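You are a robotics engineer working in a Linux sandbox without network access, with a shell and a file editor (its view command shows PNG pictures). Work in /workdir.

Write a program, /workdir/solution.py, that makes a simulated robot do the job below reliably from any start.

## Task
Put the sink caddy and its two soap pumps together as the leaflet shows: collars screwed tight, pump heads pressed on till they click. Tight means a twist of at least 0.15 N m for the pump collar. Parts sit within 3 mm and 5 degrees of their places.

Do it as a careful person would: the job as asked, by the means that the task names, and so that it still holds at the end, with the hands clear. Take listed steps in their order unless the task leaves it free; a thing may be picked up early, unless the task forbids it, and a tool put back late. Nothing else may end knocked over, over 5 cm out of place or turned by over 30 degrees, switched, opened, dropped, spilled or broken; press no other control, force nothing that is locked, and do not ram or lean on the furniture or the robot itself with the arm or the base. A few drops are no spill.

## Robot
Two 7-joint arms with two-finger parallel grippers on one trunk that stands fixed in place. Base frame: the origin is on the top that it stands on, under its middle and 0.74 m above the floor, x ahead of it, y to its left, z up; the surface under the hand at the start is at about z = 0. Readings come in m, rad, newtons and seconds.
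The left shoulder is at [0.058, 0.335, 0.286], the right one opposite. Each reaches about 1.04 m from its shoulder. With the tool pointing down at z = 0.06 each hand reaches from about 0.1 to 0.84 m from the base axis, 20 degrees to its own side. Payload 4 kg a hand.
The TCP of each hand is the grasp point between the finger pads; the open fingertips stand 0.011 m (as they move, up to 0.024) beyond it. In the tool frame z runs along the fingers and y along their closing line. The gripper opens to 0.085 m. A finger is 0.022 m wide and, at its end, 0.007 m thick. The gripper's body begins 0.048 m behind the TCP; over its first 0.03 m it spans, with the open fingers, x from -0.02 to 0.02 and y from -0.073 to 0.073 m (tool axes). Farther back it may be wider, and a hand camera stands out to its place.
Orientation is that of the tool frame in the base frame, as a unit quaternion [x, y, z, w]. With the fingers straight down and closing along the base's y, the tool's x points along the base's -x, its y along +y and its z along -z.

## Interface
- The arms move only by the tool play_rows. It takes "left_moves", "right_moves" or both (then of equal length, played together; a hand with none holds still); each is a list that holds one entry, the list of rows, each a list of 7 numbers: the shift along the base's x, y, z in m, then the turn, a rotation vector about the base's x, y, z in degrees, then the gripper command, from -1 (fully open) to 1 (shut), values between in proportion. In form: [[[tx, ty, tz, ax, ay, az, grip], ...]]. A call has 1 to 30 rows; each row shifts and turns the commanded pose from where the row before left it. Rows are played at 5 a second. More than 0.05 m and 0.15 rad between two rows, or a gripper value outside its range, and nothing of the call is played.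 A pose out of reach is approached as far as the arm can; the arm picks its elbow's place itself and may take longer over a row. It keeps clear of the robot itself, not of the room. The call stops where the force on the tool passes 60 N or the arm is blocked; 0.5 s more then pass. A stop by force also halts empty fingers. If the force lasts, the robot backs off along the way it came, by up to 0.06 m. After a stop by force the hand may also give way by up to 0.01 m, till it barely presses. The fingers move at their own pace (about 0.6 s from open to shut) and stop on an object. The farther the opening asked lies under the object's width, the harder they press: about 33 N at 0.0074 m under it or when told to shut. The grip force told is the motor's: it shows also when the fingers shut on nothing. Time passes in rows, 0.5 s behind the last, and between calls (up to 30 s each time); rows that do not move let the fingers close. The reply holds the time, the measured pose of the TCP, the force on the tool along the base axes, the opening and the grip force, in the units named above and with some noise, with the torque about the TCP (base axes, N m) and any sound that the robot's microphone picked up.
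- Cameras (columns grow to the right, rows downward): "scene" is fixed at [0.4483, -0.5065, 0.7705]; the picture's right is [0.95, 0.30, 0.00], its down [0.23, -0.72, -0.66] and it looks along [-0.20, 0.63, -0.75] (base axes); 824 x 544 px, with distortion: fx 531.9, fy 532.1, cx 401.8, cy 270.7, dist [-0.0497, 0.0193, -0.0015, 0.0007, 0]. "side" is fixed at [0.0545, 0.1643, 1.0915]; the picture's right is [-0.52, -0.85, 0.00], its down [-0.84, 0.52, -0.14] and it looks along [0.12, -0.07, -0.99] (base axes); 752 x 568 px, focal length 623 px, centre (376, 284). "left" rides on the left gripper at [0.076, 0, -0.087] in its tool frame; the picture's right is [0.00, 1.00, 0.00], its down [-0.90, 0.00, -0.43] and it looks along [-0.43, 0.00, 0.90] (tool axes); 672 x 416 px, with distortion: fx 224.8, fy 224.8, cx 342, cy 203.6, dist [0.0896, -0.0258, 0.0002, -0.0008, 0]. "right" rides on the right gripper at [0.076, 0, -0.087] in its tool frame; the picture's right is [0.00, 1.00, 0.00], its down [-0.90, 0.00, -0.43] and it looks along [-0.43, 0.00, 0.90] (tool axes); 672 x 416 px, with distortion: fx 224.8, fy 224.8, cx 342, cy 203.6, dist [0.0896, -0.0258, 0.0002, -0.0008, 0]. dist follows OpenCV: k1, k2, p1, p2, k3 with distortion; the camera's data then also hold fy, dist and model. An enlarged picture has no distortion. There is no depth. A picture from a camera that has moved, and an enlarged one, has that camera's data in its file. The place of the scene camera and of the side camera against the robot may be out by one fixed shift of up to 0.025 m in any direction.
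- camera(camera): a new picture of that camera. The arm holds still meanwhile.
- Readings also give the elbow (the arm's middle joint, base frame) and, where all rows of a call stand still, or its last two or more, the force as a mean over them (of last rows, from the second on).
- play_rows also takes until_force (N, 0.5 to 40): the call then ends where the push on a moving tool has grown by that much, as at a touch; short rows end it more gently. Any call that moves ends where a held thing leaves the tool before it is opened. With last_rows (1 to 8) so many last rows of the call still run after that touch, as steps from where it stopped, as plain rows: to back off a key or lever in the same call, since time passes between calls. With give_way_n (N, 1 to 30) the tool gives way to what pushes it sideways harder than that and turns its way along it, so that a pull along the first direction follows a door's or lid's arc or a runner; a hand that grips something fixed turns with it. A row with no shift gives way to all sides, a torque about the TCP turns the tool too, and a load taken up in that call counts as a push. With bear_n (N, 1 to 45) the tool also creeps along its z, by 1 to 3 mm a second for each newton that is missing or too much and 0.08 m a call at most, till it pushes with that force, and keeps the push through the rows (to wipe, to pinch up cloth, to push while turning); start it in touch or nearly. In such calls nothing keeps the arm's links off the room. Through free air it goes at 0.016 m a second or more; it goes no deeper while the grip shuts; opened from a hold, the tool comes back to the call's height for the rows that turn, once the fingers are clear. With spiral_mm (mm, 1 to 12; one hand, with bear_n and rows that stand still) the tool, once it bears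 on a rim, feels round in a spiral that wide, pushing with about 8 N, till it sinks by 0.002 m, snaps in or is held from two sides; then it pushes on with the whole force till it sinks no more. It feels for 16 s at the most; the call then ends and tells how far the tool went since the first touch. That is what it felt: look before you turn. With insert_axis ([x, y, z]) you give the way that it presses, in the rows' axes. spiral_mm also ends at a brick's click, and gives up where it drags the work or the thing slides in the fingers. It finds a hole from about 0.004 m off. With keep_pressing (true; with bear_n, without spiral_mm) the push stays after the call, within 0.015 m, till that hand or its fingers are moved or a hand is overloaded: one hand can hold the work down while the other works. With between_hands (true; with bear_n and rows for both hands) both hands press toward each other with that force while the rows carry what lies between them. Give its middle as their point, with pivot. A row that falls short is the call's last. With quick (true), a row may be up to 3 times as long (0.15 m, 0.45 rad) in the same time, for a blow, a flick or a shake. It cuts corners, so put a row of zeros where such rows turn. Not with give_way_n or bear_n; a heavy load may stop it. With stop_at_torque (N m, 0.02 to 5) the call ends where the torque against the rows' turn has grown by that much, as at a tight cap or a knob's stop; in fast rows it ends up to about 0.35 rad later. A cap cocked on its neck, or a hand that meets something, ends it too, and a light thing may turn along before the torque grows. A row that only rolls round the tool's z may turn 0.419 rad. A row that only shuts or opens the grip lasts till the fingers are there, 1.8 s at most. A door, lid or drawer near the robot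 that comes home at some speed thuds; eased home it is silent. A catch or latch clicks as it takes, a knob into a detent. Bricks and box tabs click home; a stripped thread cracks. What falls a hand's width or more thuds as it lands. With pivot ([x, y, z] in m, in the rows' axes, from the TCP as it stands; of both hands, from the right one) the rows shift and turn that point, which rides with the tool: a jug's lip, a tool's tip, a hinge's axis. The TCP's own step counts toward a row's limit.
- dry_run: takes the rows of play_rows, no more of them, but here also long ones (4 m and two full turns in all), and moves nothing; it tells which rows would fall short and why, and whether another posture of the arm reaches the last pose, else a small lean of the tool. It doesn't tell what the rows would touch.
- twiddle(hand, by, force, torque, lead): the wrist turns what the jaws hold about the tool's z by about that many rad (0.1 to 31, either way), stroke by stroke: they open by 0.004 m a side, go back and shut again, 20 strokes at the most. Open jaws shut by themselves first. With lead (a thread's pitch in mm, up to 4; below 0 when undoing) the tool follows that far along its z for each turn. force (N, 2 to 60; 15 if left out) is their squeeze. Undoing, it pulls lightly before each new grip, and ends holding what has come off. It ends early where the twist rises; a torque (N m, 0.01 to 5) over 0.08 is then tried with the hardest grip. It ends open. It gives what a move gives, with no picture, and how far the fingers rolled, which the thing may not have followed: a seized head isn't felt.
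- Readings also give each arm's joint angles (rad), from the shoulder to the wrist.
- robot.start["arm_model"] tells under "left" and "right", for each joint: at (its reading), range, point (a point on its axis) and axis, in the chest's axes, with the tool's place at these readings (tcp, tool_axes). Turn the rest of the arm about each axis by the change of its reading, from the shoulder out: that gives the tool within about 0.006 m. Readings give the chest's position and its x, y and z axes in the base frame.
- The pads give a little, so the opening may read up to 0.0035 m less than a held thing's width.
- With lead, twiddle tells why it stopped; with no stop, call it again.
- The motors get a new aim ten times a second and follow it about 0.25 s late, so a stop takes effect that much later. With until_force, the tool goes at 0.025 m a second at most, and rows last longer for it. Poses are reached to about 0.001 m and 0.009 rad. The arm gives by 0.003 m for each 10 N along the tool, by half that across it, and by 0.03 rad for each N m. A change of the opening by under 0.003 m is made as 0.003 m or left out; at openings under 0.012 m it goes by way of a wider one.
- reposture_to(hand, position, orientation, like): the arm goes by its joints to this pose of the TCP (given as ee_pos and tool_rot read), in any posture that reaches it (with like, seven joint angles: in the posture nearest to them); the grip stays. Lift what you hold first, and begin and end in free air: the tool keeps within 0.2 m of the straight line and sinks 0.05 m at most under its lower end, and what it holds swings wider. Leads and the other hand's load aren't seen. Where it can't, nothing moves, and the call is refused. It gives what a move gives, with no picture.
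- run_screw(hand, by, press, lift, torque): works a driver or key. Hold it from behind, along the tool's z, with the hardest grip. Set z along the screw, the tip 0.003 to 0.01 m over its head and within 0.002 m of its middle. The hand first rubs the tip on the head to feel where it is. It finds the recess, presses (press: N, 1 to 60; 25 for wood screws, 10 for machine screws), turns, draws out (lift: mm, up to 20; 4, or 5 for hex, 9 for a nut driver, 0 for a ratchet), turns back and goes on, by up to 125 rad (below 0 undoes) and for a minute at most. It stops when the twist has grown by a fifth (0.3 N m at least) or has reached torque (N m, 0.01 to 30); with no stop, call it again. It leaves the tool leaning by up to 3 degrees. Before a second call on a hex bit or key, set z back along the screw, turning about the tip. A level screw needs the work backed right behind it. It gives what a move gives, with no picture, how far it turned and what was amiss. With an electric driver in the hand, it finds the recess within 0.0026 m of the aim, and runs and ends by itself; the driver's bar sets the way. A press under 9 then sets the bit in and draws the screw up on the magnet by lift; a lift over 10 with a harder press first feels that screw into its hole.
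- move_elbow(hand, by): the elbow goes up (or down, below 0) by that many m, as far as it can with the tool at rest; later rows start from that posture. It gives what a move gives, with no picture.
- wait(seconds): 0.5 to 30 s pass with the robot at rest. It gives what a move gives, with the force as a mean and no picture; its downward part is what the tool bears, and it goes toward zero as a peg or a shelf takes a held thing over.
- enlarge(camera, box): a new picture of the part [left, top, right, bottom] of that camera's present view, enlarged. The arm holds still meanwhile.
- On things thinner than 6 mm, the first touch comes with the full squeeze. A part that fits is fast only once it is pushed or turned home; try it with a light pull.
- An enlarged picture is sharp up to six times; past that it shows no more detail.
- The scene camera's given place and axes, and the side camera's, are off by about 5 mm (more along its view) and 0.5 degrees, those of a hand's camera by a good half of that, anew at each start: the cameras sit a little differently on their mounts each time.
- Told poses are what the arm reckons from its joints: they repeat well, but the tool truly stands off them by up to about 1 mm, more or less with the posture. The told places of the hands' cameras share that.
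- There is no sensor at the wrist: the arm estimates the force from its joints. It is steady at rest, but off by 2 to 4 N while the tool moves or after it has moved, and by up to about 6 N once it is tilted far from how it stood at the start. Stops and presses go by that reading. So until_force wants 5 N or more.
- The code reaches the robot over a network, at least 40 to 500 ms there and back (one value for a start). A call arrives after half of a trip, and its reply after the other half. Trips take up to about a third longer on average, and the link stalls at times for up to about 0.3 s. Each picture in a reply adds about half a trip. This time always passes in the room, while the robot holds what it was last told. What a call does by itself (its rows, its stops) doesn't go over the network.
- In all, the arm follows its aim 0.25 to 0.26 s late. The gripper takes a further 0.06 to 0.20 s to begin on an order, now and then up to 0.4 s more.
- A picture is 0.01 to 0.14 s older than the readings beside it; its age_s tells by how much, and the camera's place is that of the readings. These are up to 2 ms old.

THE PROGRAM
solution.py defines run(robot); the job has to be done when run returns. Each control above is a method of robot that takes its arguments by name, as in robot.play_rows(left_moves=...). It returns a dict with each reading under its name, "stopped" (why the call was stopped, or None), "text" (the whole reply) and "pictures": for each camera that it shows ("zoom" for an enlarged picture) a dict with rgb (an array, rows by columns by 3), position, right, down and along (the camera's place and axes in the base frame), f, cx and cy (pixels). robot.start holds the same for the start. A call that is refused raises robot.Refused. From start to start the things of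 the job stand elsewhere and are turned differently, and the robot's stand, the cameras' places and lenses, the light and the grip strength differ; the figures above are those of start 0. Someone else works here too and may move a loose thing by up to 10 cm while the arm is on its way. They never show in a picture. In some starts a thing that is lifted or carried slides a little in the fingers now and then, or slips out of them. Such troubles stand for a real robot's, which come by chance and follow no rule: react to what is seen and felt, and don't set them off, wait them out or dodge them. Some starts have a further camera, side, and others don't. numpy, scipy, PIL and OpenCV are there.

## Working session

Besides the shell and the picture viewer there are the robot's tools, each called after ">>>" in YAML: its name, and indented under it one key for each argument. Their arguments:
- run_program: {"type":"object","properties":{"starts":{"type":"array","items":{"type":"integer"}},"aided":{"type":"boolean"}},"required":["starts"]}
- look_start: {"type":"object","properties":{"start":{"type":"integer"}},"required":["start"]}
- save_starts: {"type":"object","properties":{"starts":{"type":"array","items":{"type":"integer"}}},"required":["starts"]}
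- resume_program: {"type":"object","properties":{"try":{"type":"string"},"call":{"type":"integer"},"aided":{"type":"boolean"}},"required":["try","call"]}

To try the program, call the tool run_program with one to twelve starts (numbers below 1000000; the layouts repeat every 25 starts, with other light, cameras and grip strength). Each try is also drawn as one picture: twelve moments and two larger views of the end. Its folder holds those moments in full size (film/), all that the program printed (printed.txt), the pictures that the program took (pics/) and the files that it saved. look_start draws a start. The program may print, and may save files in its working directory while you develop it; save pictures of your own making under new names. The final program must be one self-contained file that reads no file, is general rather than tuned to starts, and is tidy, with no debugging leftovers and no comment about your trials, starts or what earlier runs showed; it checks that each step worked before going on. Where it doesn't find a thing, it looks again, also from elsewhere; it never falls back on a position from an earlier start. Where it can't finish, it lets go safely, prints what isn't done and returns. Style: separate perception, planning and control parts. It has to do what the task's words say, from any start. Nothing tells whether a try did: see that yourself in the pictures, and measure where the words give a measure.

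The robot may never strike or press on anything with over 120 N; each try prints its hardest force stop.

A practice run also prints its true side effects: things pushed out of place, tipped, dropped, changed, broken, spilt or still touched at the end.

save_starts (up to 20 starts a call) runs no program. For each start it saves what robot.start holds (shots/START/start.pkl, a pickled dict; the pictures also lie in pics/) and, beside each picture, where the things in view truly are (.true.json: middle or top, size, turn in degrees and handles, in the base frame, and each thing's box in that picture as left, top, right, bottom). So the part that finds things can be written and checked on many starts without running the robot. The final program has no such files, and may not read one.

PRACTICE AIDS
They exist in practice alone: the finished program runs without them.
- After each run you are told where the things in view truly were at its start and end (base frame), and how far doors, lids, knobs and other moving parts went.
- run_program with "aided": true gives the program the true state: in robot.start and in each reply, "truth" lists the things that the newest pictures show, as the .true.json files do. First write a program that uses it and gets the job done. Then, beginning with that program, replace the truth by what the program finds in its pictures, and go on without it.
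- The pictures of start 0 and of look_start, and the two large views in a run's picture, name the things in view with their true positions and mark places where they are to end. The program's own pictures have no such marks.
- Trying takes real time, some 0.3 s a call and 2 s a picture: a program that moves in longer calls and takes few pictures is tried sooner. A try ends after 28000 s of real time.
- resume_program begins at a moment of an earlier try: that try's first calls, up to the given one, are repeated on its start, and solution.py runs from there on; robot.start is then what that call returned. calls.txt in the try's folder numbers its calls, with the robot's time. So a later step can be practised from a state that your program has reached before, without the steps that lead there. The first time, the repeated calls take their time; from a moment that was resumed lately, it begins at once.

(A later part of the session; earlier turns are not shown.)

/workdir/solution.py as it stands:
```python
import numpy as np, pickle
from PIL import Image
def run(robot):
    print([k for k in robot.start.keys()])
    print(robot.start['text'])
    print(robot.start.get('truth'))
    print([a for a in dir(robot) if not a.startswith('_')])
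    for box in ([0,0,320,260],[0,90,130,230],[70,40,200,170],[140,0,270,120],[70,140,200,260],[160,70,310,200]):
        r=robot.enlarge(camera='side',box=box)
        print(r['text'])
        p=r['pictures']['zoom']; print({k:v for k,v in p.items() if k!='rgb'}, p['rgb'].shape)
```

View /workdir/runs/001_start0/pics/001_zoom.png

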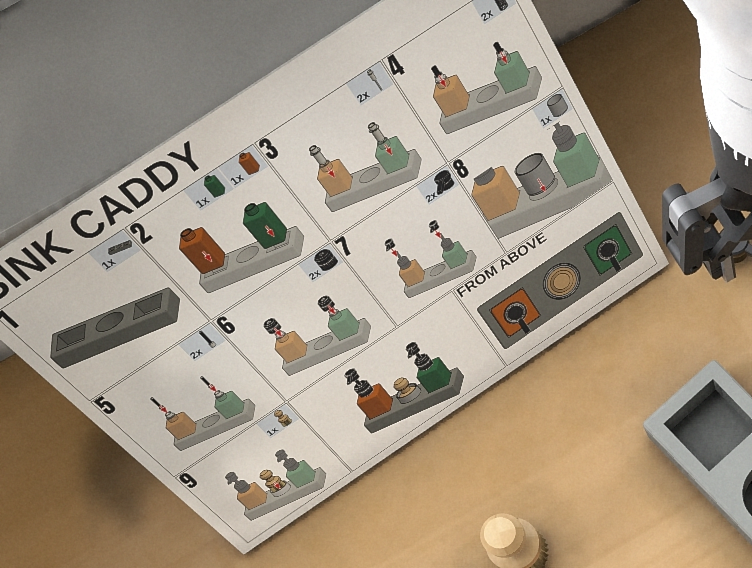

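View /workdir/runs/001_start0/pics/003_zoom.png

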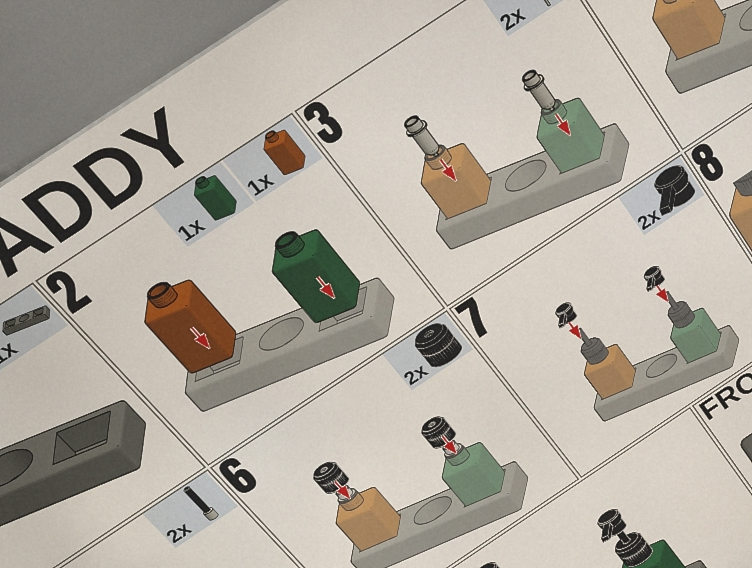

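View /workdir/runs/001_start0/film.png

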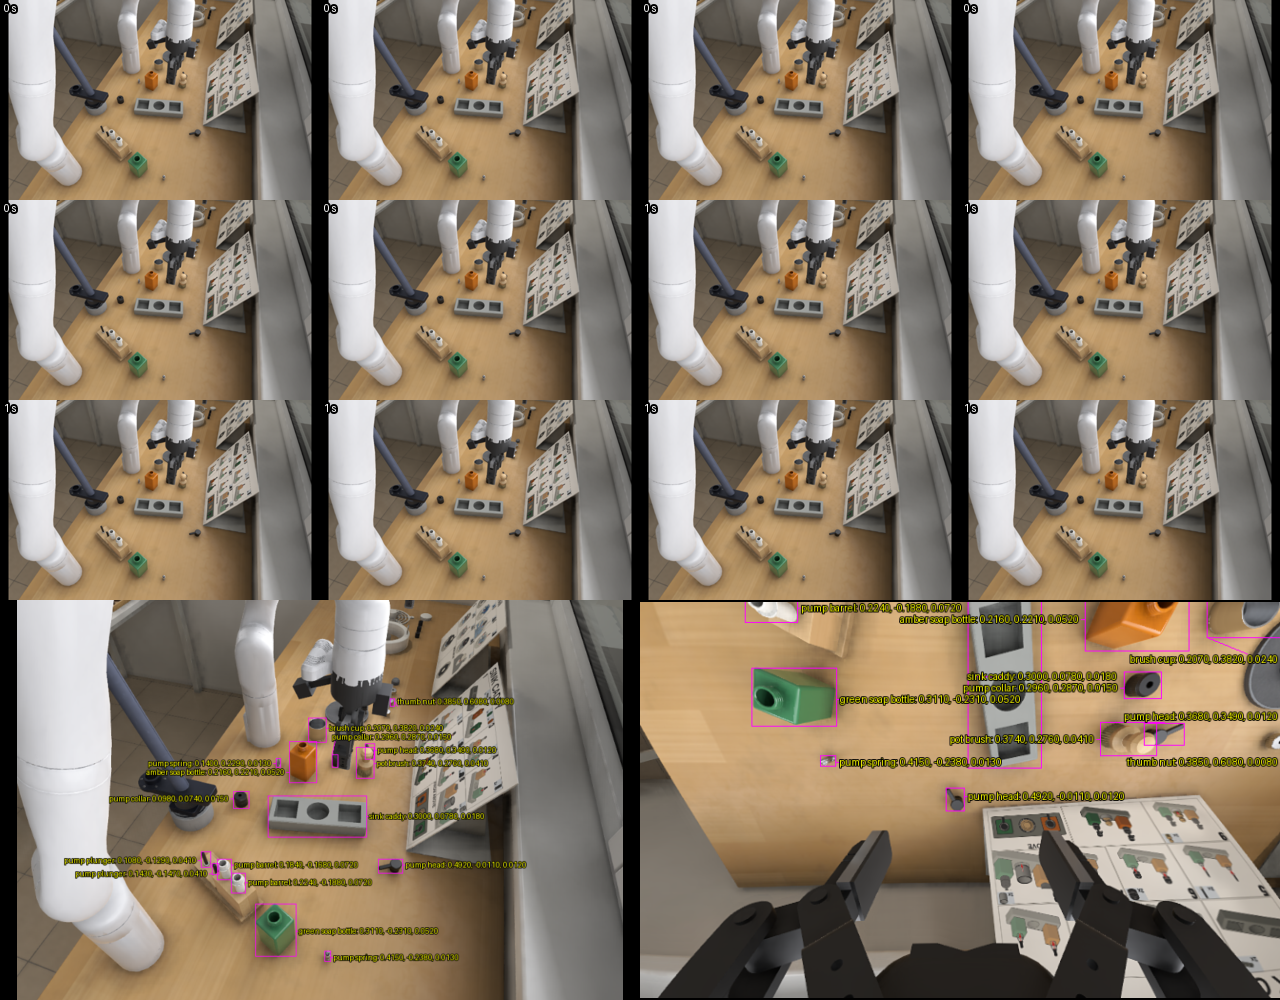

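View /workdir/runs/001_start0/pics/006_zoom.png

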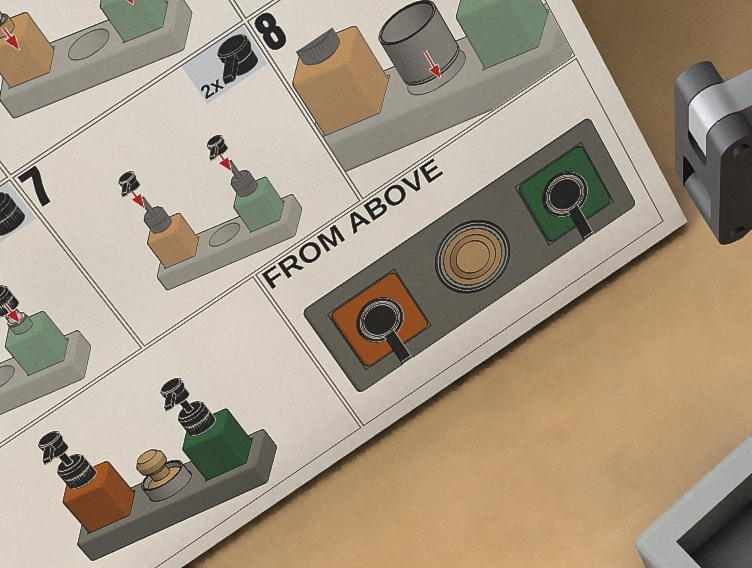

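View /workdir/runs/001_start0/pics/005_zoom.png

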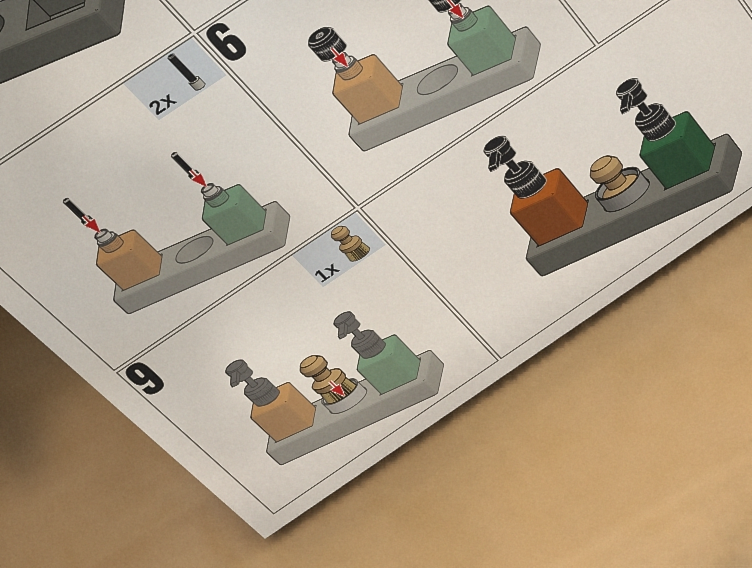

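```bash
cd /workdir; mkdir -p tmp; cat > mont.py <<'EOF'
import sys, cv2, numpy as np
def mont(ims, cols, out, scale=1.0, labels=None):
    ims=[cv2.imread(i) if isinstance(i,str) else i for i in ims]
    ims=[cv2.resize(i,None,fx=scale,fy=scale,interpolation=cv2.INTER_AREA if scale<1 else cv2.INTER_CUBIC) for i in ims]
    h=max(i.shape[0] for i in ims); w=max(i.shape[1] for i in ims)
    rows=(len(ims)+cols-1)//cols
    o=np.zeros((rows*h,cols*w,3),np.uint8)
    for k,i in enumerate(ims):
        i=i.copy()
        if labels: cv2.putText(i,str(labels[k]),(4,16),0,0.5,(0,255,255),1)
        o[k//cols*h:k//cols*h+i.shape[0],k%cols*w:k%cols*w+i.shape[1]]=i
    cv2.imwrite(out,o)
if __name__=='__main__':
    import os
    mont(sys.argv[4:],int(sys.argv[2]),sys.argv[1],float(sys.argv[3]),[os.path.basename(a) for a in sys.argv[4:]])
EOF
python3 - <<'EOF'
import pickle, json, glob
from mont import mont
mont([f'shots/{i}/pics/000_scene.png' for i in range(1,7)],2,'tmp/a.png',0.9,list(range(1,7)))
for i in range(12):
    d=pickle.load(open(f'shots/{i}/start.pkl','rb'))
    print(i,list(d['pictures']),d['left_ee_pos'],d['right_ee_pos'],d['chest position'],d['chest axes'][0], d['pictures']['scene']['position'], d['pictures']['left']['f'], d['pictures']['left']['rgb'].shape)
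    th={}
    for f in glob.glob(f'shots/{i}/pics/*.true.json'):
        for t in json.load(open(f))['things']:
            th[(t['name'],tuple(t['centre']))]=t
    for k in sorted(th):
        t=th[k]; print('    ',t['name'],t['centre'],t['size'],t['yaw'],t['tilt']) if i<3 else None
EOF
```

```text
0 ['scene', 'right', 'left', 'side'] [0.3992, 0.5793, 0.3535] [0.3759, 0.0128, 0.3169] [0.0001, 0.0, 0.2856] [1.0, -0.0004, 0.0] [ 0.4483 -0.5065  0.7705] 224.8 (416, 672, 3)
     amber soap bottle [0.216, 0.221, 0.052] [0.052, 0.052, 0.104] -105.0 0
     brush cup [0.207, 0.382, 0.024] [0.052, 0.052, 0.048] 62.0 0
     green soap bottle [0.311, -0.231, 0.052] [0.052, 0.052, 0.104] -24.0 0
     pot brush [0.374, 0.276, 0.041] [0.043, 0.043, 0.081] 76.0 0
     pump barrel [0.184, -0.168, 0.072] [0.025, 0.025, 0.107] 153.0 0
     pump barrel [0.224, -0.188, 0.072] [0.025, 0.025, 0.107] 153.0 0
     pump collar [0.098, 0.074, 0.015] [0.033, 0.033, 0.03] -171.0 0
     pump collar [0.296, 0.287, 0.015] [0.033, 0.033, 0.03] 55.0 0
     pump head [0.368, 0.349, 0.012] [0.026, 0.053, 0.024] -153.0 0
     pump head [0.492, -0.011, 0.012] [0.026, 0.053, 0.024] -60.0 0
     pump plunger [0.108, -0.129, 0.041] [0.012, 0.012, 0.054] 153.0 0
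     pump plunger [0.143, -0.147, 0.041] [0.012, 0.012, 0.054] 153.0 0
     pump spring [0.14, 0.229, 0.013] [0.012, 0.012, 0.026] -145.0 0
     pump spring [0.415, -0.238, 0.013] [0.012, 0.012, 0.026] 7.0 0
     sink caddy [0.3, 0.078, 0.018] [0.232, 0.08, 0.036] -168.0 0
     thumb nut [0.385, 0.608, 0.008] [0.026, 0.026, 0.016] 180.0 0
1 ['scene', 'right', 'left', 'side'] [0.5421, -0.0369, 0.2984] [0.2064, -0.7813, 0.2632] [0.0, -0.0001, 0.2858] [1.0, -0.0004, 0.0] [0.0768 0.4005 0.7518] 224.8 (416, 672, 3)
     amber soap bottle [0.377, -0.204, 0.052] [0.052, 0.052, 0.104] 5.0 0
     brush cup [0.023, -0.223, 0.024] [0.052, 0.052, 0.048] 119.0 0
     green soap bottle [0.155, -0.843, 0.052] [0.052, 0.052, 0.104] 154.0 0
     leaflet [0.551, -0.083, 0.133] [0.42, 0.193, 0.265] -86.0 0
     pot brush [0.148, -0.251, 0.041] [0.043, 0.043, 0.081] 95.0 0
     pump barrel [0.252, -0.575, 0.072] [0.025, 0.025, 0.107] 149.0 0
     pump barrel [0.29, -0.597, 0.072] [0.025, 0.025, 0.107] 149.0 0
     pump collar [0.294, -0.681, 0.015] [0.033, 0.033, 0.03] 76.0 0
     pump collar [0.306, -0.239, 0.015] [0.033, 0.033, 0.03] -88.0 0
     pump head [0.206, -0.759, 0.012] [0.026, 0.053, 0.024] -19.0 0
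     pump head [0.499, -0.453, 0.012] [0.026, 0.053, 0.024] 133.0 0
     pump plunger [0.179, -0.53, 0.041] [0.012, 0.012, 0.054] 149.0 0
     pump plunger [0.213, -0.551, 0.041] [0.012, 0.012, 0.054] 149.0 0
     pump spring [0.224, -0.11, 0.013] [0.012, 0.012, 0.026] 17.0 0
     pump spring [0.433, -0.598, 0.013] [0.012, 0.012, 0.026] 100.0 0
     sink caddy [0.315, -0.424, 0.018] [0.232, 0.08, 0.036] 178.0 0
2 ['scene', 'right', 'left', 'side'] [0.5408, -0.0538, 0.3496] [0.062, -0.6765, 0.3383] [0.0001, -0.0, 0.2858] [1.0, -0.0004, 0.0] [0.0633 0.0795 0.9179] 224.8 (416, 672, 3)
     amber soap bottle [0.149, -0.45, 0.052] [0.052, 0.052, 0.104] 160.0 0
     brush cup [0.411, -0.188, 0.024] [0.052, 0.052, 0.048] 47.0 0
     green soap bottle [0.111, -0.569, 0.052] [0.052, 0.052, 0.104] -135.0 0
     leaflet [0.602, -0.288, 0.133] [0.42, 0.193, 0.265] -93.0 0
     pot brush [0.185, -0.356, 0.041] [0.043, 0.043, 0.081] -145.0 0
     pump barrel [0.307, -0.696, 0.072] [0.025, 0.025, 0.107] -158.0 0
     pump barrel [0.348, -0.68, 0.072] [0.025, 0.025, 0.107] -158.0 0
     pump collar [0.297, -0.515, 0.015] [0.033, 0.033, 0.03] 21.0 0
     pump collar [0.437, -0.542, 0.015] [0.033, 0.033, 0.03] 102.0 0
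     pump head [0.235, -0.587, 0.012] [0.026, 0.053, 0.024] 58.0 0
     pump head [0.356, -0.574, 0.012] [0.026, 0.053, 0.024] -80.0 0
     pump plunger [0.227, -0.728, 0.041] [0.012, 0.012, 0.054] -158.0 0
     pump plunger [0.264, -0.713, 0.041] [0.012, 0.012, 0.054] -158.0 0
     pump spring [0.216, -0.987, 0.013] [0.012, 0.012, 0.026] -50.0 0
     pump spring [0.375, -0.341, 0.013] [0.012, 0.012, 0.026] 36.0 0
     sink caddy [0.364, -0.418, 0.018] [0.232, 0.08, 0.036] 1.0 0
3 ['scene', 'right', 'left', 'side'] [0.4249, 0.3384, 0.2803] [0.4545, -0.0705, 0.2853] [-0.0001, 0.0001, 0.2858] [1.0, 0.0, 0.0] [-0.7895  0.1411  0.9193] 224.8 (416, 672, 3)
4 ['scene', 'right', 'left', 'side'] [0.3696, 0.5059, 0.3567] [0.4507, 0.09, 0.301] [0.0001, -0.0001, 0.2857] [1.0, -0.0004, 0.0] [-0.2428 -0.598   1.1336] 224.8 (416, 672, 3)
5 ['scene', 'right', 'left', 'side'] [0.4964, 0.5045, 0.3224] [0.3753, 0.0259, 0.3059] [-0.0, 0.0001, 0.2858] [1.0, 0.0, 0.0] [-0.2613 -0.1849  0.9783] 224.8 (416, 672, 3)
6 ['scene', 'right', 'left', 'side'] [0.5402, -0.0591, 0.3067] [0.0617, -0.6767, 0.3178] [-0.0, -0.0001, 0.2857] [1.0, -0.0004, 0.0] [-0.0329  0.0788  0.8868] 224.8 (416, 672, 3)
7 ['scene', 'right', 'left', 'side'] [0.4596, -0.0184, 0.3584] [0.3993, -0.4835, 0.2969] [0.0, 0.0001, 0.2858] [1.0, -0.0004, 0.0] [-0.0477  0.2202  0.857 ] 224.8 (416, 672, 3)
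8 ['scene', 'right', 'left', 'side'] [0.4594, -0.0249, 0.3597] [0.4431, -0.461, 0.2894] [0.0001, 0.0, 0.2857] [1.0, -0.0004, 0.0] [ 0.3214 -0.8388  0.884 ] 224.8 (416, 672, 3)
9 ['scene', 'right', 'left', 'side'] [0.3747, -0.0351, 0.2653] [0.4916, -0.5208, 0.3362] [-0.0, 0.0001, 0.2857] [1.0, 0.0, 0.0] [ 0.3752 -0.9715  0.7996] 224.8 (416, 672, 3)
10 ['scene', 'right', 'left', 'side'] [0.3746, -0.0379, 0.2589] [0.0643, -0.8025, 0.3049] [0.0002, 0.0001, 0.2857] [1.0, -0.0004, 0.0] [ 0.604  -0.9986  0.8799] 224.8 (416, 672, 3)
11 ['scene', 'right', 'left', 'side'] [0.4388, 0.6116, 0.2739] [0.3734, 0.0447, 0.2802] [-0.0, 0.0, 0.2857] [1.0, -0.0004, 0.0] [-0.2987 -0.4297  0.7346] 224.8 (416, 672, 3)
```

View /workdir/tmp/a.png

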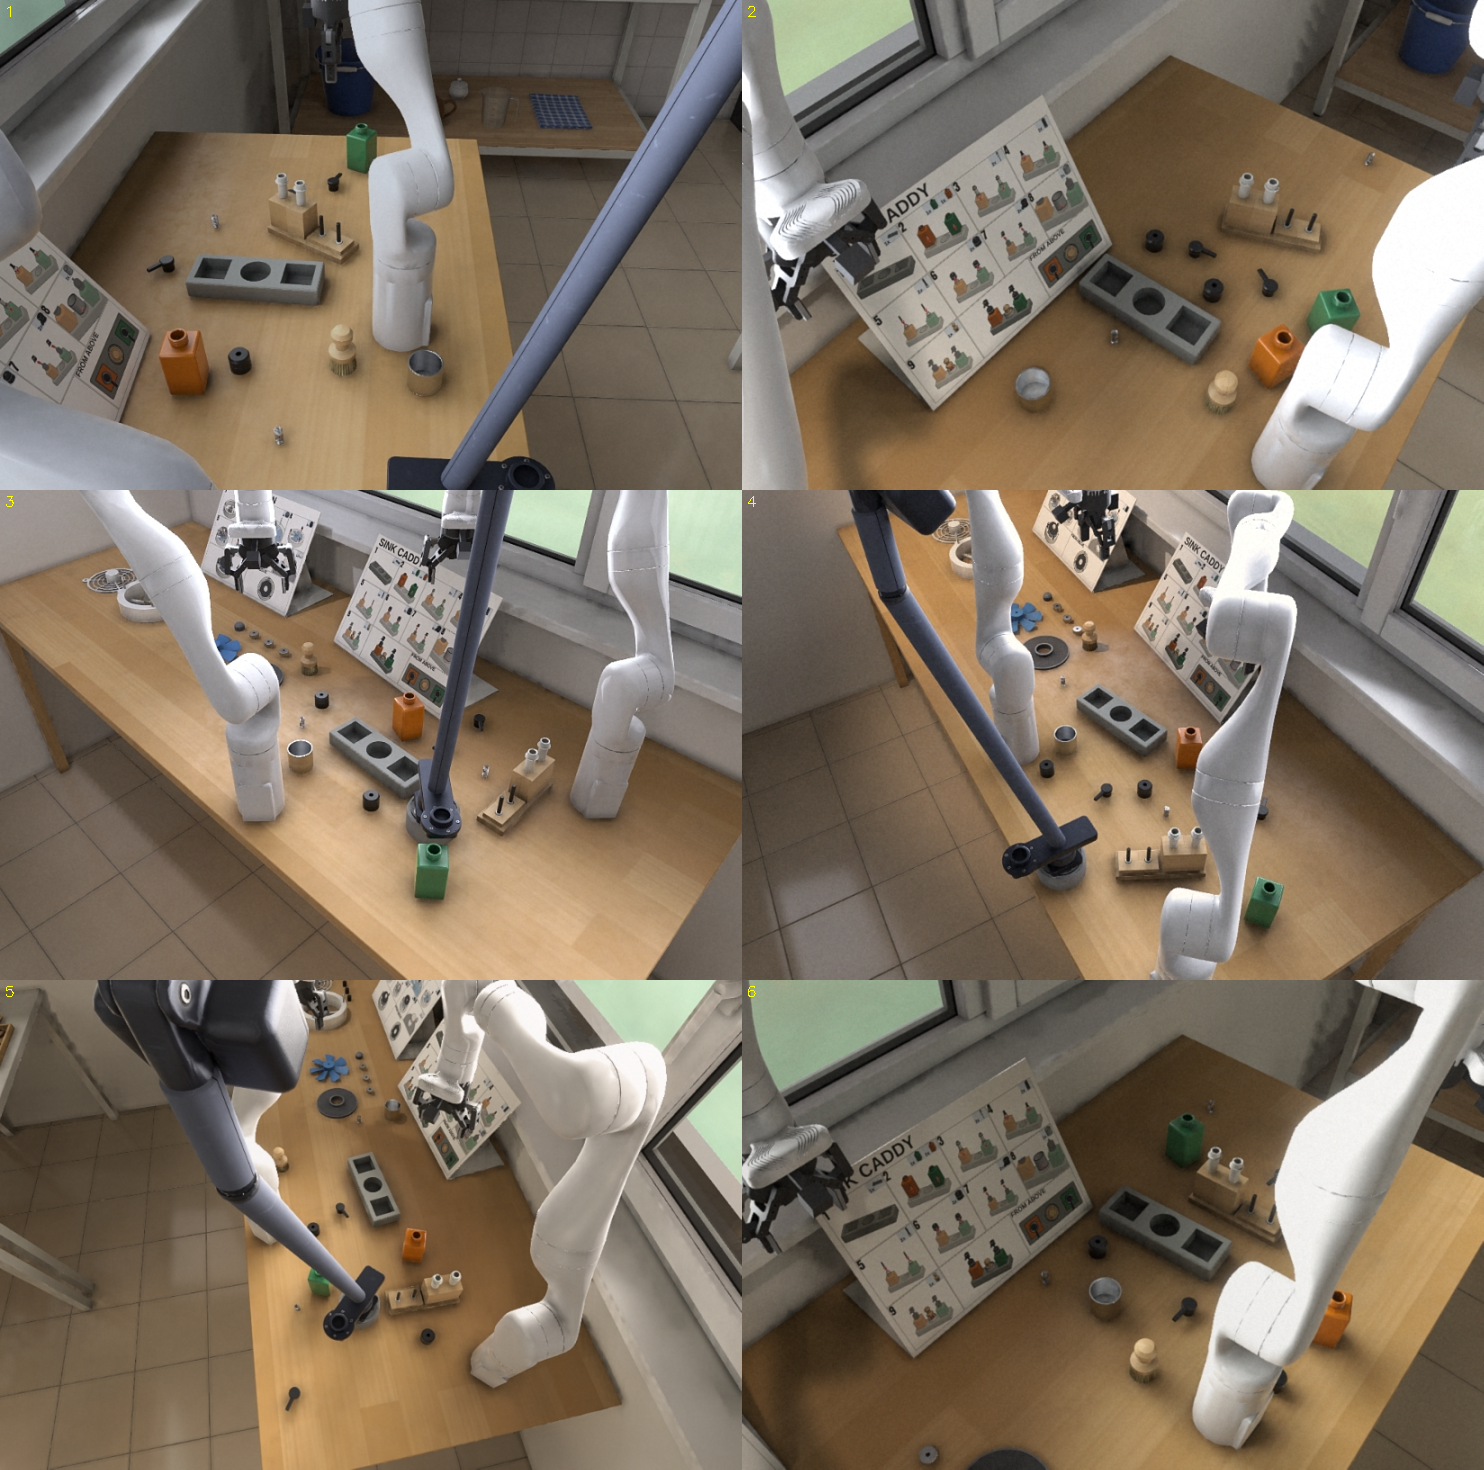

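```bash
cd /workdir; cat > lay.py <<'EOF'
import pickle, json, glob, numpy as np, cv2
from mont import mont
def things(i):
    th={}
    for f in glob.glob(f'shots/{i}/pics/*.true.json'):
        for t in json.load(open(f))['things']:
            th[(t['name'],tuple(t['centre']))]=t
    return [th[k] for k in sorted(th)]
if __name__=='__main__':
  ims=[]
  for i in range(12):
    d=pickle.load(open(f'shots/{i}/start.pkl','rb'))
    im=np.full((400,740,3),255,np.uint8); S=380
    P=lambda x,y:(int(310-y*S),int(290-x*S))
    for p in [(0.06,0.33),(0.06,-0.33),(0,0)]: cv2.circle(im,P(*p),int(0.046*S),(150,150,150),-1)
    for g in np.arange(-1.1,1,0.1):
        cv2.line(im,P(g,-2),P(g,2),(235,235,235)); cv2.line(im,P(-2,g),P(2,g),(235,235,235))
    T=things(i)
    for t in T:
        c=np.array(t['centre'][:2]); a=np.radians(t['yaw']); R=np.array([[np.cos(a),-np.sin(a)],[np.sin(a),np.cos(a)]])
        s=np.array(t['size'][:2])/2
        pts=[P(*(c+R@(s*k))) for k in ([1,1],[1,-1],[-1,-1],[-1,1])]
        cv2.polylines(im,[np.array(pts)],True,(0,0,0))
        cv2.putText(im,t['name'].replace('pump ','').replace('soap bottle','')[:9],(P(*c)[0]+5,P(*c)[1]),0,0.33,(200,0,0))
    for h in ('left','right'): cv2.drawMarker(im,P(*d[h+'_ee_pos'][:2]),(0,0,255))
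    ims.append(im)
    print(i,len(T),[(t['name'],t['centre'],t['yaw']) for t in T if t['name'] in('sink caddy','leaflet')], sorted(set(t['name'] for t in T if 'pump' not in t['name'] and 'bottle' not in t['name'])))
    print('    ',sorted(set((t['name'],tuple(t['size'])) for t in T if 'pump' in t['name'])) if i in(3,7) else '')
  mont(ims[:6],2,'tmp/a.png',1,list(range(6))); mont(ims[6:],2,'tmp/b.png',1,list(range(6,12)))
EOF
python3 lay.py
```

```text
0 16 [('sink caddy', [0.3, 0.078, 0.018], -168.0)] ['brush cup', 'pot brush', 'sink caddy', 'thumb nut']
     
1 16 [('leaflet', [0.551, -0.083, 0.133], -86.0), ('sink caddy', [0.315, -0.424, 0.018], 178.0)] ['brush cup', 'leaflet', 'pot brush', 'sink caddy']
     
2 16 [('leaflet', [0.602, -0.288, 0.133], -93.0), ('sink caddy', [0.364, -0.418, 0.018], 1.0)] ['brush cup', 'leaflet', 'pot brush', 'sink caddy']
     
3 16 [('leaflet', [0.54, -0.003, 0.133], -143.0), ('sink caddy', [0.178, 0.095, 0.018], -139.0)] ['brush cup', 'leaflet', 'pot brush', 'sink caddy']
     [('pump barrel', (0.025, 0.025, 0.107)), ('pump collar', (0.033, 0.033, 0.03)), ('pump head', (0.026, 0.053, 0.024)), ('pump plunger', (0.012, 0.012, 0.054)), ('pump spring', (0.012, 0.012, 0.026))]
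4 16 [('sink caddy', [0.31, 0.284, 0.018], -74.0)] ['brush cup', 'pot brush', 'sink caddy', 'thumb nut']
     
5 16 [('sink caddy', [0.316, 0.165, 0.018], -127.0)] ['brush cup', 'grease filter', 'pot brush', 'sink caddy']
     
6 16 [('leaflet', [0.57, -0.298, 0.133], -90.0), ('sink caddy', [0.332, -0.539, 0.018], -175.0)] ['brush cup', 'leaflet', 'pot brush', 'sink caddy']
     
7 16 [('sink caddy', [0.214, -0.307, 0.018], -108.0)] ['brush cup', 'drip stand', 'pot brush', 'sink caddy']
     [('pump barrel', (0.025, 0.025, 0.107)), ('pump collar', (0.033, 0.033, 0.03)), ('pump head', (0.026, 0.053, 0.024)), ('pump plunger', (0.012, 0.012, 0.054)), ('pump spring', (0.012, 0.012, 0.026))]
8 16 [('leaflet', [0.553, 0.048, 0.133], -92.0), ('sink caddy', [0.157, -0.015, 0.018], 92.0)] ['brush cup', 'leaflet', 'pot brush', 'sink caddy']
     
9 16 [('leaflet', [0.541, 0.05, 0.133], -95.0), ('sink caddy', [0.137, -0.087, 0.018], 108.0)] ['brush cup', 'leaflet', 'pot brush', 'sink caddy']
     
10 16 [('sink caddy', [0.247, -0.522, 0.018], 104.0)] ['brush cup', 'pot brush', 'sink caddy', 'thumb nut']
     
11 16 [('sink caddy', [0.226, 0.199, 0.018], -30.0)] ['brush cup', 'drip stand', 'pot brush', 'sink caddy']
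     
```

View /workdir/tmp/a.png

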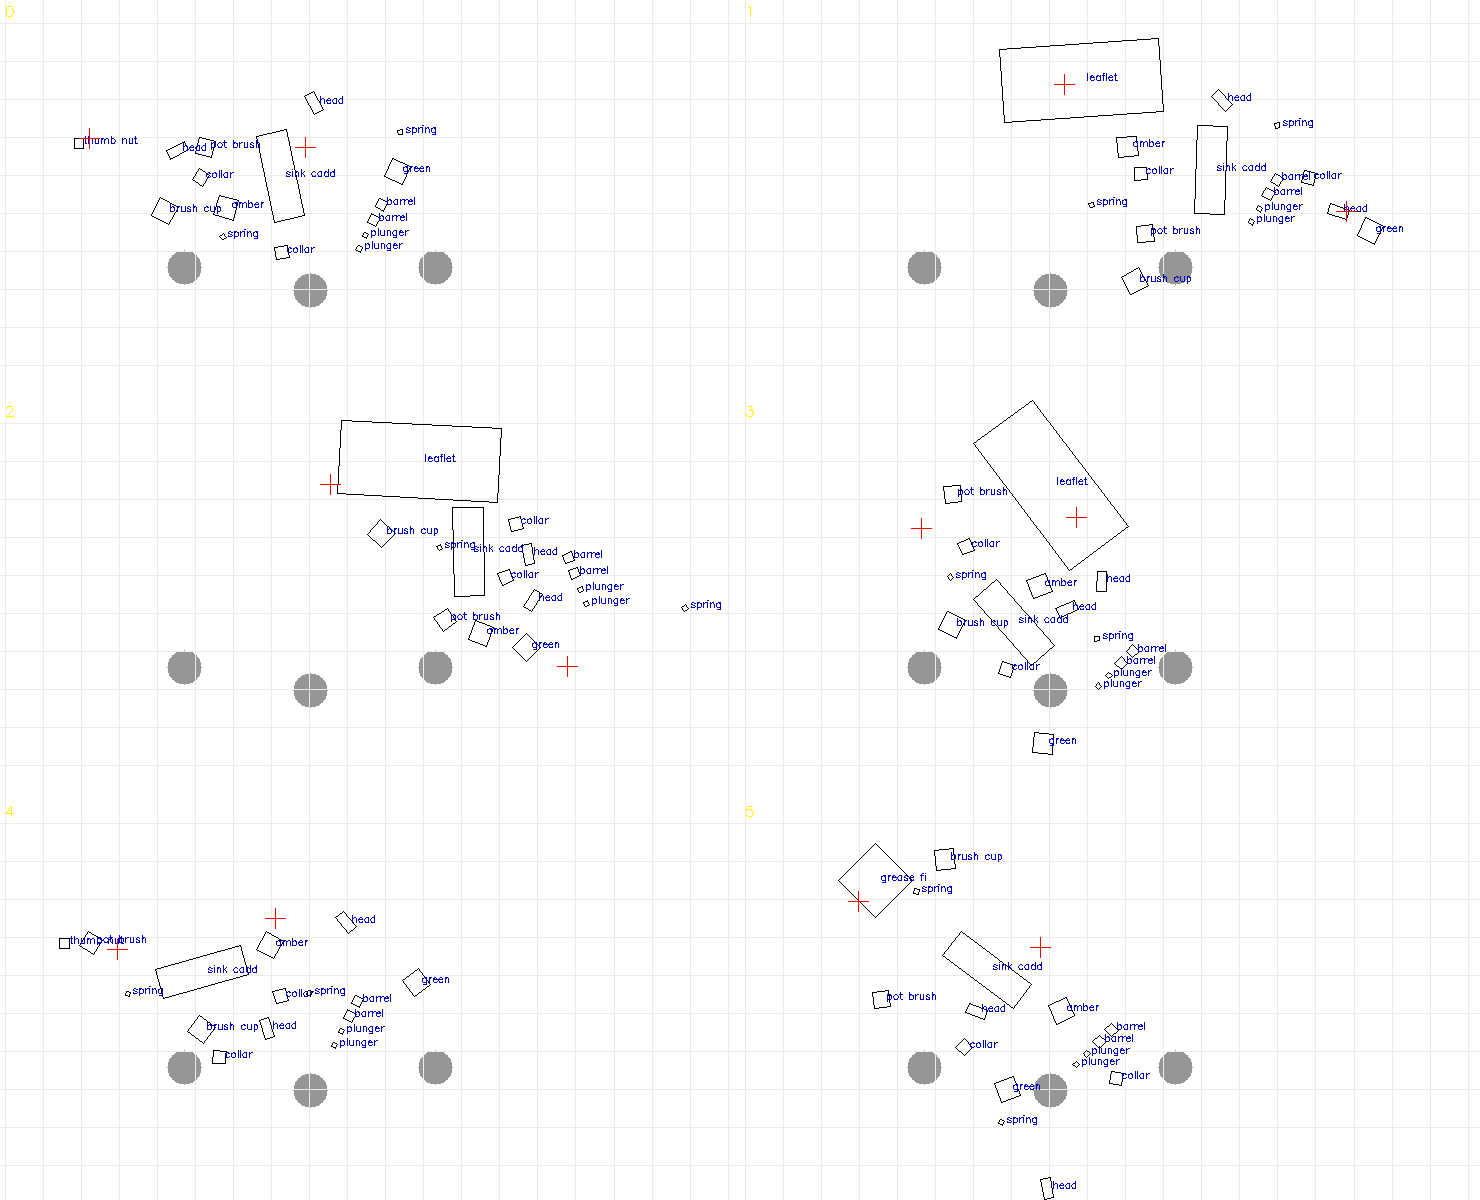

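View /workdir/tmp/b.png

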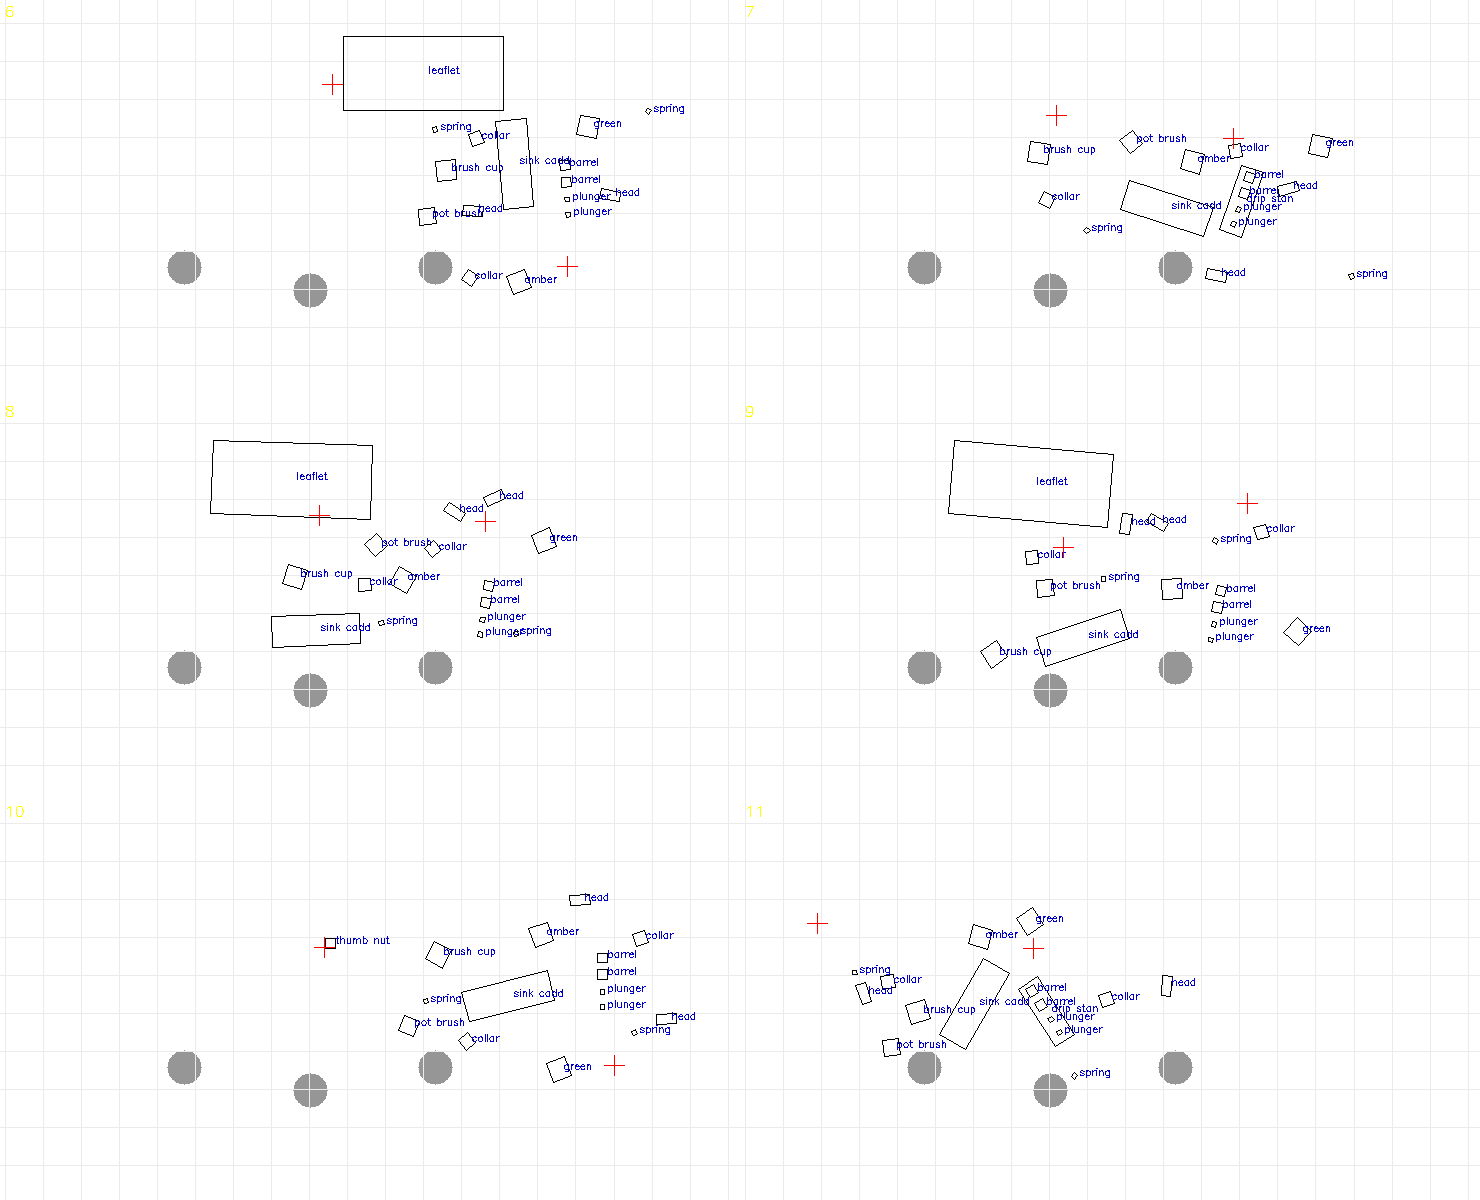

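```bash
cd /workdir; cat > devlib.py <<'EOF'
import numpy as np, time, os, pickle
from scipy.spatial.transform import Rotation as Rot
def Rdown(yaw=0,tilt=0):
    # yaw deg about base z from the start orientation; tilt deg about tool y
    return Rot.from_euler('z',yaw,degrees=True).as_matrix()@np.diag([-1.,1,-1])@Rot.from_euler('y',tilt,degrees=True).as_matrix()
class D:
    def __init__(s,robot):
        s.r=robot; s.last=robot.start; s.g={'left':-1,'right':-1}; s.truth=robot.start.get('truth')
    def call(s,name,**k):
        t=time.time(); r=getattr(s.r,name)(**k)
        if 'left_ee_pos' in r: s.last=r
        if r.get('truth'): s.truth=r['truth']
        s.dt=time.time()-t
        return r
    def pose(s,h): return np.array(s.last[h+'_ee_pos']),Rot.from_quat(s.last[h+'_tool_rot']).as_matrix()
    def rows(s,h,p,R,step=0.04,rstep=0.14,g=None):
        p0,R0=s.pose(h); d=np.array(p)-p0; rv=Rot.from_matrix(R@R0.T).as_rotvec()
        n=max(1,int(np.ceil(max(np.linalg.norm(d)/step,np.linalg.norm(rv)/rstep))))
        return [[*map(float,d/n),*map(float,np.degrees(rv)/n),s.g[h] if g is None else g]]*n
    def move(s,h,p,R=None,step=0.04,**k):
        if R is None: R=s.pose(h)[1]
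        rows=s.rows(h,p,R,step)
        for i in range(0,len(rows),30):
            r=s.call('play_rows',**{h+'_moves':[rows[i:i+30]]},**k)
            if r['stopped']: break
        print('move',h,np.round(p,4),'->',r[h+'_ee_pos'],'F',r[h+'_ft_force'],'w',r[h+'_gripper_width'],r['stopped'],'t',r['t'],'real %.1f'%s.dt)
        return r
    def grip(s,h,g,n=4):
        s.g[h]=g
        r=s.call('play_rows',**{h+'_moves':[[[0,0,0,0,0,0,g]]*n]})
        print('grip',h,g,r[h+'_gripper_width'],r[h+'_grasp_force'],r[h+'_ee_pos'],r[h+'_ft_force'],r['stopped']); return r
    def zoom(s,h,P,half):
        p,R=s.pose(h); c=p+R@[0.076,0,-0.087]; q=R.T@(np.array(P)-c)
        x=q[1]; y=q@[-0.9022,0,-0.4314]; z=q@[-0.4314,0,0.9022]
        a,b=x/z,y/z; r2=a*a+b*b; k=1+0.0896*r2-0.0258*r2*r2
        u,v=342+224.8*a*k,203.6+224.8*b*k; hh=half/z*224.8; hw=hh*672/416
        box=[int(max(0,u-hw)),int(max(0,v-hh)),int(min(672,u+hw)),int(min(416,v+hh))]
        r=s.call('enlarge',camera=h,box=box); print('zoom',box,r['text'][:80],'real %.1f'%s.dt); return r
    def campose(s,P,dist,yaw,tilt=0):
        R=Rdown(yaw,tilt); c=np.array(P)-dist*(R@[-0.4314,0,0.9022]); return c-R@[0.076,0,-0.087],R
EOF
cat > mk.sh <<'EOF'
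#!/bin/bash
cat devlib.py "$1" > solution.py
EOF
chmod +x mk.sh
cat > e1.py <<'EOF'
def run(robot):
    d=D(robot); print(os.getcwd(), os.cpu_count())
    r=d.call('dry_run',right_moves=[[[-0.1,0,-0.2,0,0,0,-1],[-0.2,-0.2,0,0,0,0,-1],[0,0,0,0,0,170,-1]]]); print({k:v for k,v in r.items()}, d.dt)
    r=d.call('dry_run',right_moves=[[[-0.28,0.06,-0.29,0,0,0,-1]]]); print(r['text'], d.dt)
    r=d.call('dry_run',right_moves=[[[0,0,-0.1,0,0,0,-1]]]); print(r['text'], d.dt)
    r=d.move('right',[0.36,-0.1,0.25],Rdown(0)); print({k:v for k,v in r.items() if k!='pictures'}, list(r['pictures']))
    # caddy
    p,R=d.campose([0.3,0.078,0.03],0.3,12); d.move('right',p,R)
    d.zoom('right',[0.3,0.078,0.03],0.13)
    p,R=d.campose([0.3,0.078,0.03],0.27,102); d.move('right',p,R)
    d.zoom('right',[0.3,0.078,0.03],0.08)
    p,R=d.campose([0.3,0.078,0.03],0.27,-78); d.move('right',p+[0,0,0.03],Rdown(12)); d.move('right',p,R)
    d.zoom('right',[0.3,0.078,0.03],0.08)
    # rack
    p,R=d.campose([0.17,-0.16,0.06],0.3,-117,-20); d.move('right',[0.35,-0.1,0.25],Rdown(-100)); d.move('right',p+[0.05,0,0],R)
    d.call('camera',camera='right')
    d.zoom('right',[0.2,-0.178,0.09],0.05)
    d.zoom('right',[0.125,-0.138,0.04],0.04)
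    d.zoom('right',[0.311,-0.231,0.09],0.03)
    d.zoom('right',[0.415,-0.238,0.013],0.025)
    d.call('camera',camera='scene')
EOF
./mk.sh e1.py
```

```text
(no output)
```

>>> run_program:
  starts: [0]
  aided: true

```text
start 0: the program ran to its end; ended at 21 s after 19 calls; force stops 0; side effects: none; picture: runs/003_start0/film.png
truly, at the start (base frame, m): sink caddy middle [0.3, 0.078, 0.018], turned -168.0 degrees; amber soap bottle middle [0.216, 0.221, 0.052], turned -105.0 degrees; pump barrel middle [0.224, -0.188, 0.072], turned 153.0 degrees; pump spring middle [0.14, 0.229, 0.013], turned -145.0 degrees; pump plunger middle [0.143, -0.147, 0.041], turned 153.0 degrees; green soap bottle middle [0.311, -0.231, 0.052], turned -24.0 degrees; pump barrel middle [0.184, -0.168, 0.072], turned 153.0 degrees; pump spring middle [0.415, -0.238, 0.013], turned 7.0 degrees; pump plunger middle [0.108, -0.129, 0.041], turned 153.0 degrees; brush cup middle [0.207, 0.382, 0.024], turned 62.0 degrees; pot brush middle [0.374, 0.276, 0.041], turned 76.0 degrees; pump collar middle [0.296, 0.287, 0.015], turned 55.0 degrees; pump head middle [0.368, 0.349, 0.012], turned -153.0 degrees; pump collar middle [0.098, 0.074, 0.015], turned -171.0 degrees; pump head middle [0.492, -0.011, 0.012], turned -60.0 degrees; thumb nut middle [0.385, 0.608, 0.008], turned 180.0 degrees
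truly, at the end (base frame, m): sink caddy middle [0.3, 0.078, 0.018], turned -168.0 degrees; amber soap bottle middle [0.216, 0.221, 0.052], turned -105.0 degrees; pump barrel middle [0.224, -0.188, 0.072], turned 153.0 degrees; pump plunger middle [0.143, -0.147, 0.041], turned 153.0 degrees; green soap bottle middle [0.311, -0.231, 0.052], turned -24.0 degrees; pump barrel middle [0.184, -0.168, 0.072], turned 153.0 degrees; pump spring middle [0.415, -0.238, 0.013], turned 7.0 degrees; pump plunger middle [0.108, -0.129, 0.041], turned 153.0 degrees; brush cup middle [0.207, 0.382, 0.024], turned 62.0 degrees; pot brush middle [0.374, 0.276, 0.041], turned 76.0 degrees; pump collar middle [0.296, 0.287, 0.015], turned 55.0 degrees; pump head middle [0.368, 0.349, 0.012], turned -153.0 degrees; pump collar middle [0.098, 0.074, 0.015], turned -171.0 degrees; pump head middle [0.492, -0.011, 0.012], turned -60.0 degrees; drip stand middle [0.165, -0.158, 0.038], turned -117.0 degrees; thumb nut middle [0.385, 0.608, 0.008], turned 180.0 degrees
pump spring', 'centre': [0.415, -0.238, 0.013], 'size': [0.012, 0.012, 0.026], 'yaw': 7.0, 'tilt': 0, 'foot_top_z': [0.0, 0.026]}, {'name': 'pump plunger', 'centre': [0.108, -0.129, 0.041], 'size': [0.012, 0.012, 0.054], 'yaw': 153.0, 'tilt': 0, 'foot_top_z': [0.014, 0.068]}, {'name': 'brush cup', 'centre': [0.207, 0.382, 0.024], 'size': [0.052, 0.052, 0.048], 'yaw': 62.0, 'tilt': 0, 'foot_top_z': [0.0, 0.048]}, {'name': 'pot brush', 'centre': [0.374, 0.276, 0.041], 'size': [0.043, 0.043, 0.081], 'yaw': 76.0, 'tilt': 0, 'foot_top_z': [0.0, 0.081]}, {'name': 'pump collar', 'centre': [0.296, 0.287, 0.015], 'size': [0.033, 0.033, 0.03], 'yaw': 55.0, 'tilt': 0, 'foot_top_z': [0.0, 0.03]}, {'name': 'pump head', 'centre': [0.368, 0.349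, 0.012], 'size': [0.026, 0.053, 0.024], 'yaw': -153.0, 'tilt': 0, 'foot_top_z': [0.0, 0.024]}, {'name': 'pump collar', 'centre': [0.098, 0.074, 0.015], 'size': [0.033, 0.033, 0.03], 'yaw': -171.0, 'tilt': 0, 'foot_top_z': [0.0, 0.03]}, {'name': 'pump head', 'centre': [0.492, -0.011, 0.012], 'size': [0.026, 0.053, 0.024], 'yaw': -60.0, 'tilt': 0, 'foot_top_z': [0.0, 0.024]}, {'name': 'drip stand', 'centre': [0.165, -0.158, 0.038], 'size': [0.06, 0.18, 0.076], 'yaw': -117.0, 'tilt': 0, 'foot_top_z': [0.0, 0.076]}]} []
move right [0.2477 0.0669 0.2137] -> [0.2478, 0.0672, 0.2141] F [0.5, -1.9, -0.7] w 0.0851 None t 4.5 real 1.7
zoom [185, 106, 500, 301] 2.17 times; it has an f, cx and cy of its own real 1.1
move right [0.3084 0.0384 0.1866] -> [0.3084, 0.039, 0.1871] F [0.9, -2.3, -0.2] w 0.0851 None t 8.6 real 2.4
zoom [234, 136, 449, 269] 3.15 times; it has an f, cx and cy of its own real 1.7
move right [0.2916 0.1176 0.2166] -> [0.2917, 0.1172, 0.2166] F [1.5, -0.5, -0.4] w 0.0851 None t 11.9 real 1.9
move right [0.2916 0.1176 0.1866] -> [0.2916, 0.1169, 0.1866] F [1.5, -0.4, 0.6] w 0.0851 None t 15.1 real 2.0
zoom [234, 135, 450, 269] 3.13 times; it has an f, cx and cy of its own real 1.7
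move right [ 0.35 -0.1   0.25] -> [0.3492, -0.1004, 0.2502] F [0.0, -0.8, -0.7] w 0.0851 None t 17.4 real 1.1
move right [ 0.2713 -0.0593  0.2143] -> [0.2724, -0.0588, 0.2145] F [0.9, -1.7, -1.1] w 0.0851 None t 19.6 real 1.2
zoom [273, 196, 395, 271] 5.55 times; it has an f, cx and cy of its own real 0.8
zoom [233, 178, 320, 233] 7.58 times; it has an f, cx and cy of its own real 0.8
zoom [392, 209, 465, 255] 9.09 times; it has an f, cx and cy of its own real 1.2
zoom [465, 151, 521, 187] 11.79 times; it has an f, cx and cy of its own real 0.7
```

```bash
cd /workdir; cat runs/002*/printed.txt | cut -c1-2500; ls runs/002*/pics
```

```text
cat: 'runs/002*/printed.txt': No such file or directory
ls: cannot access 'runs/002*/pics': No such file or directory
```

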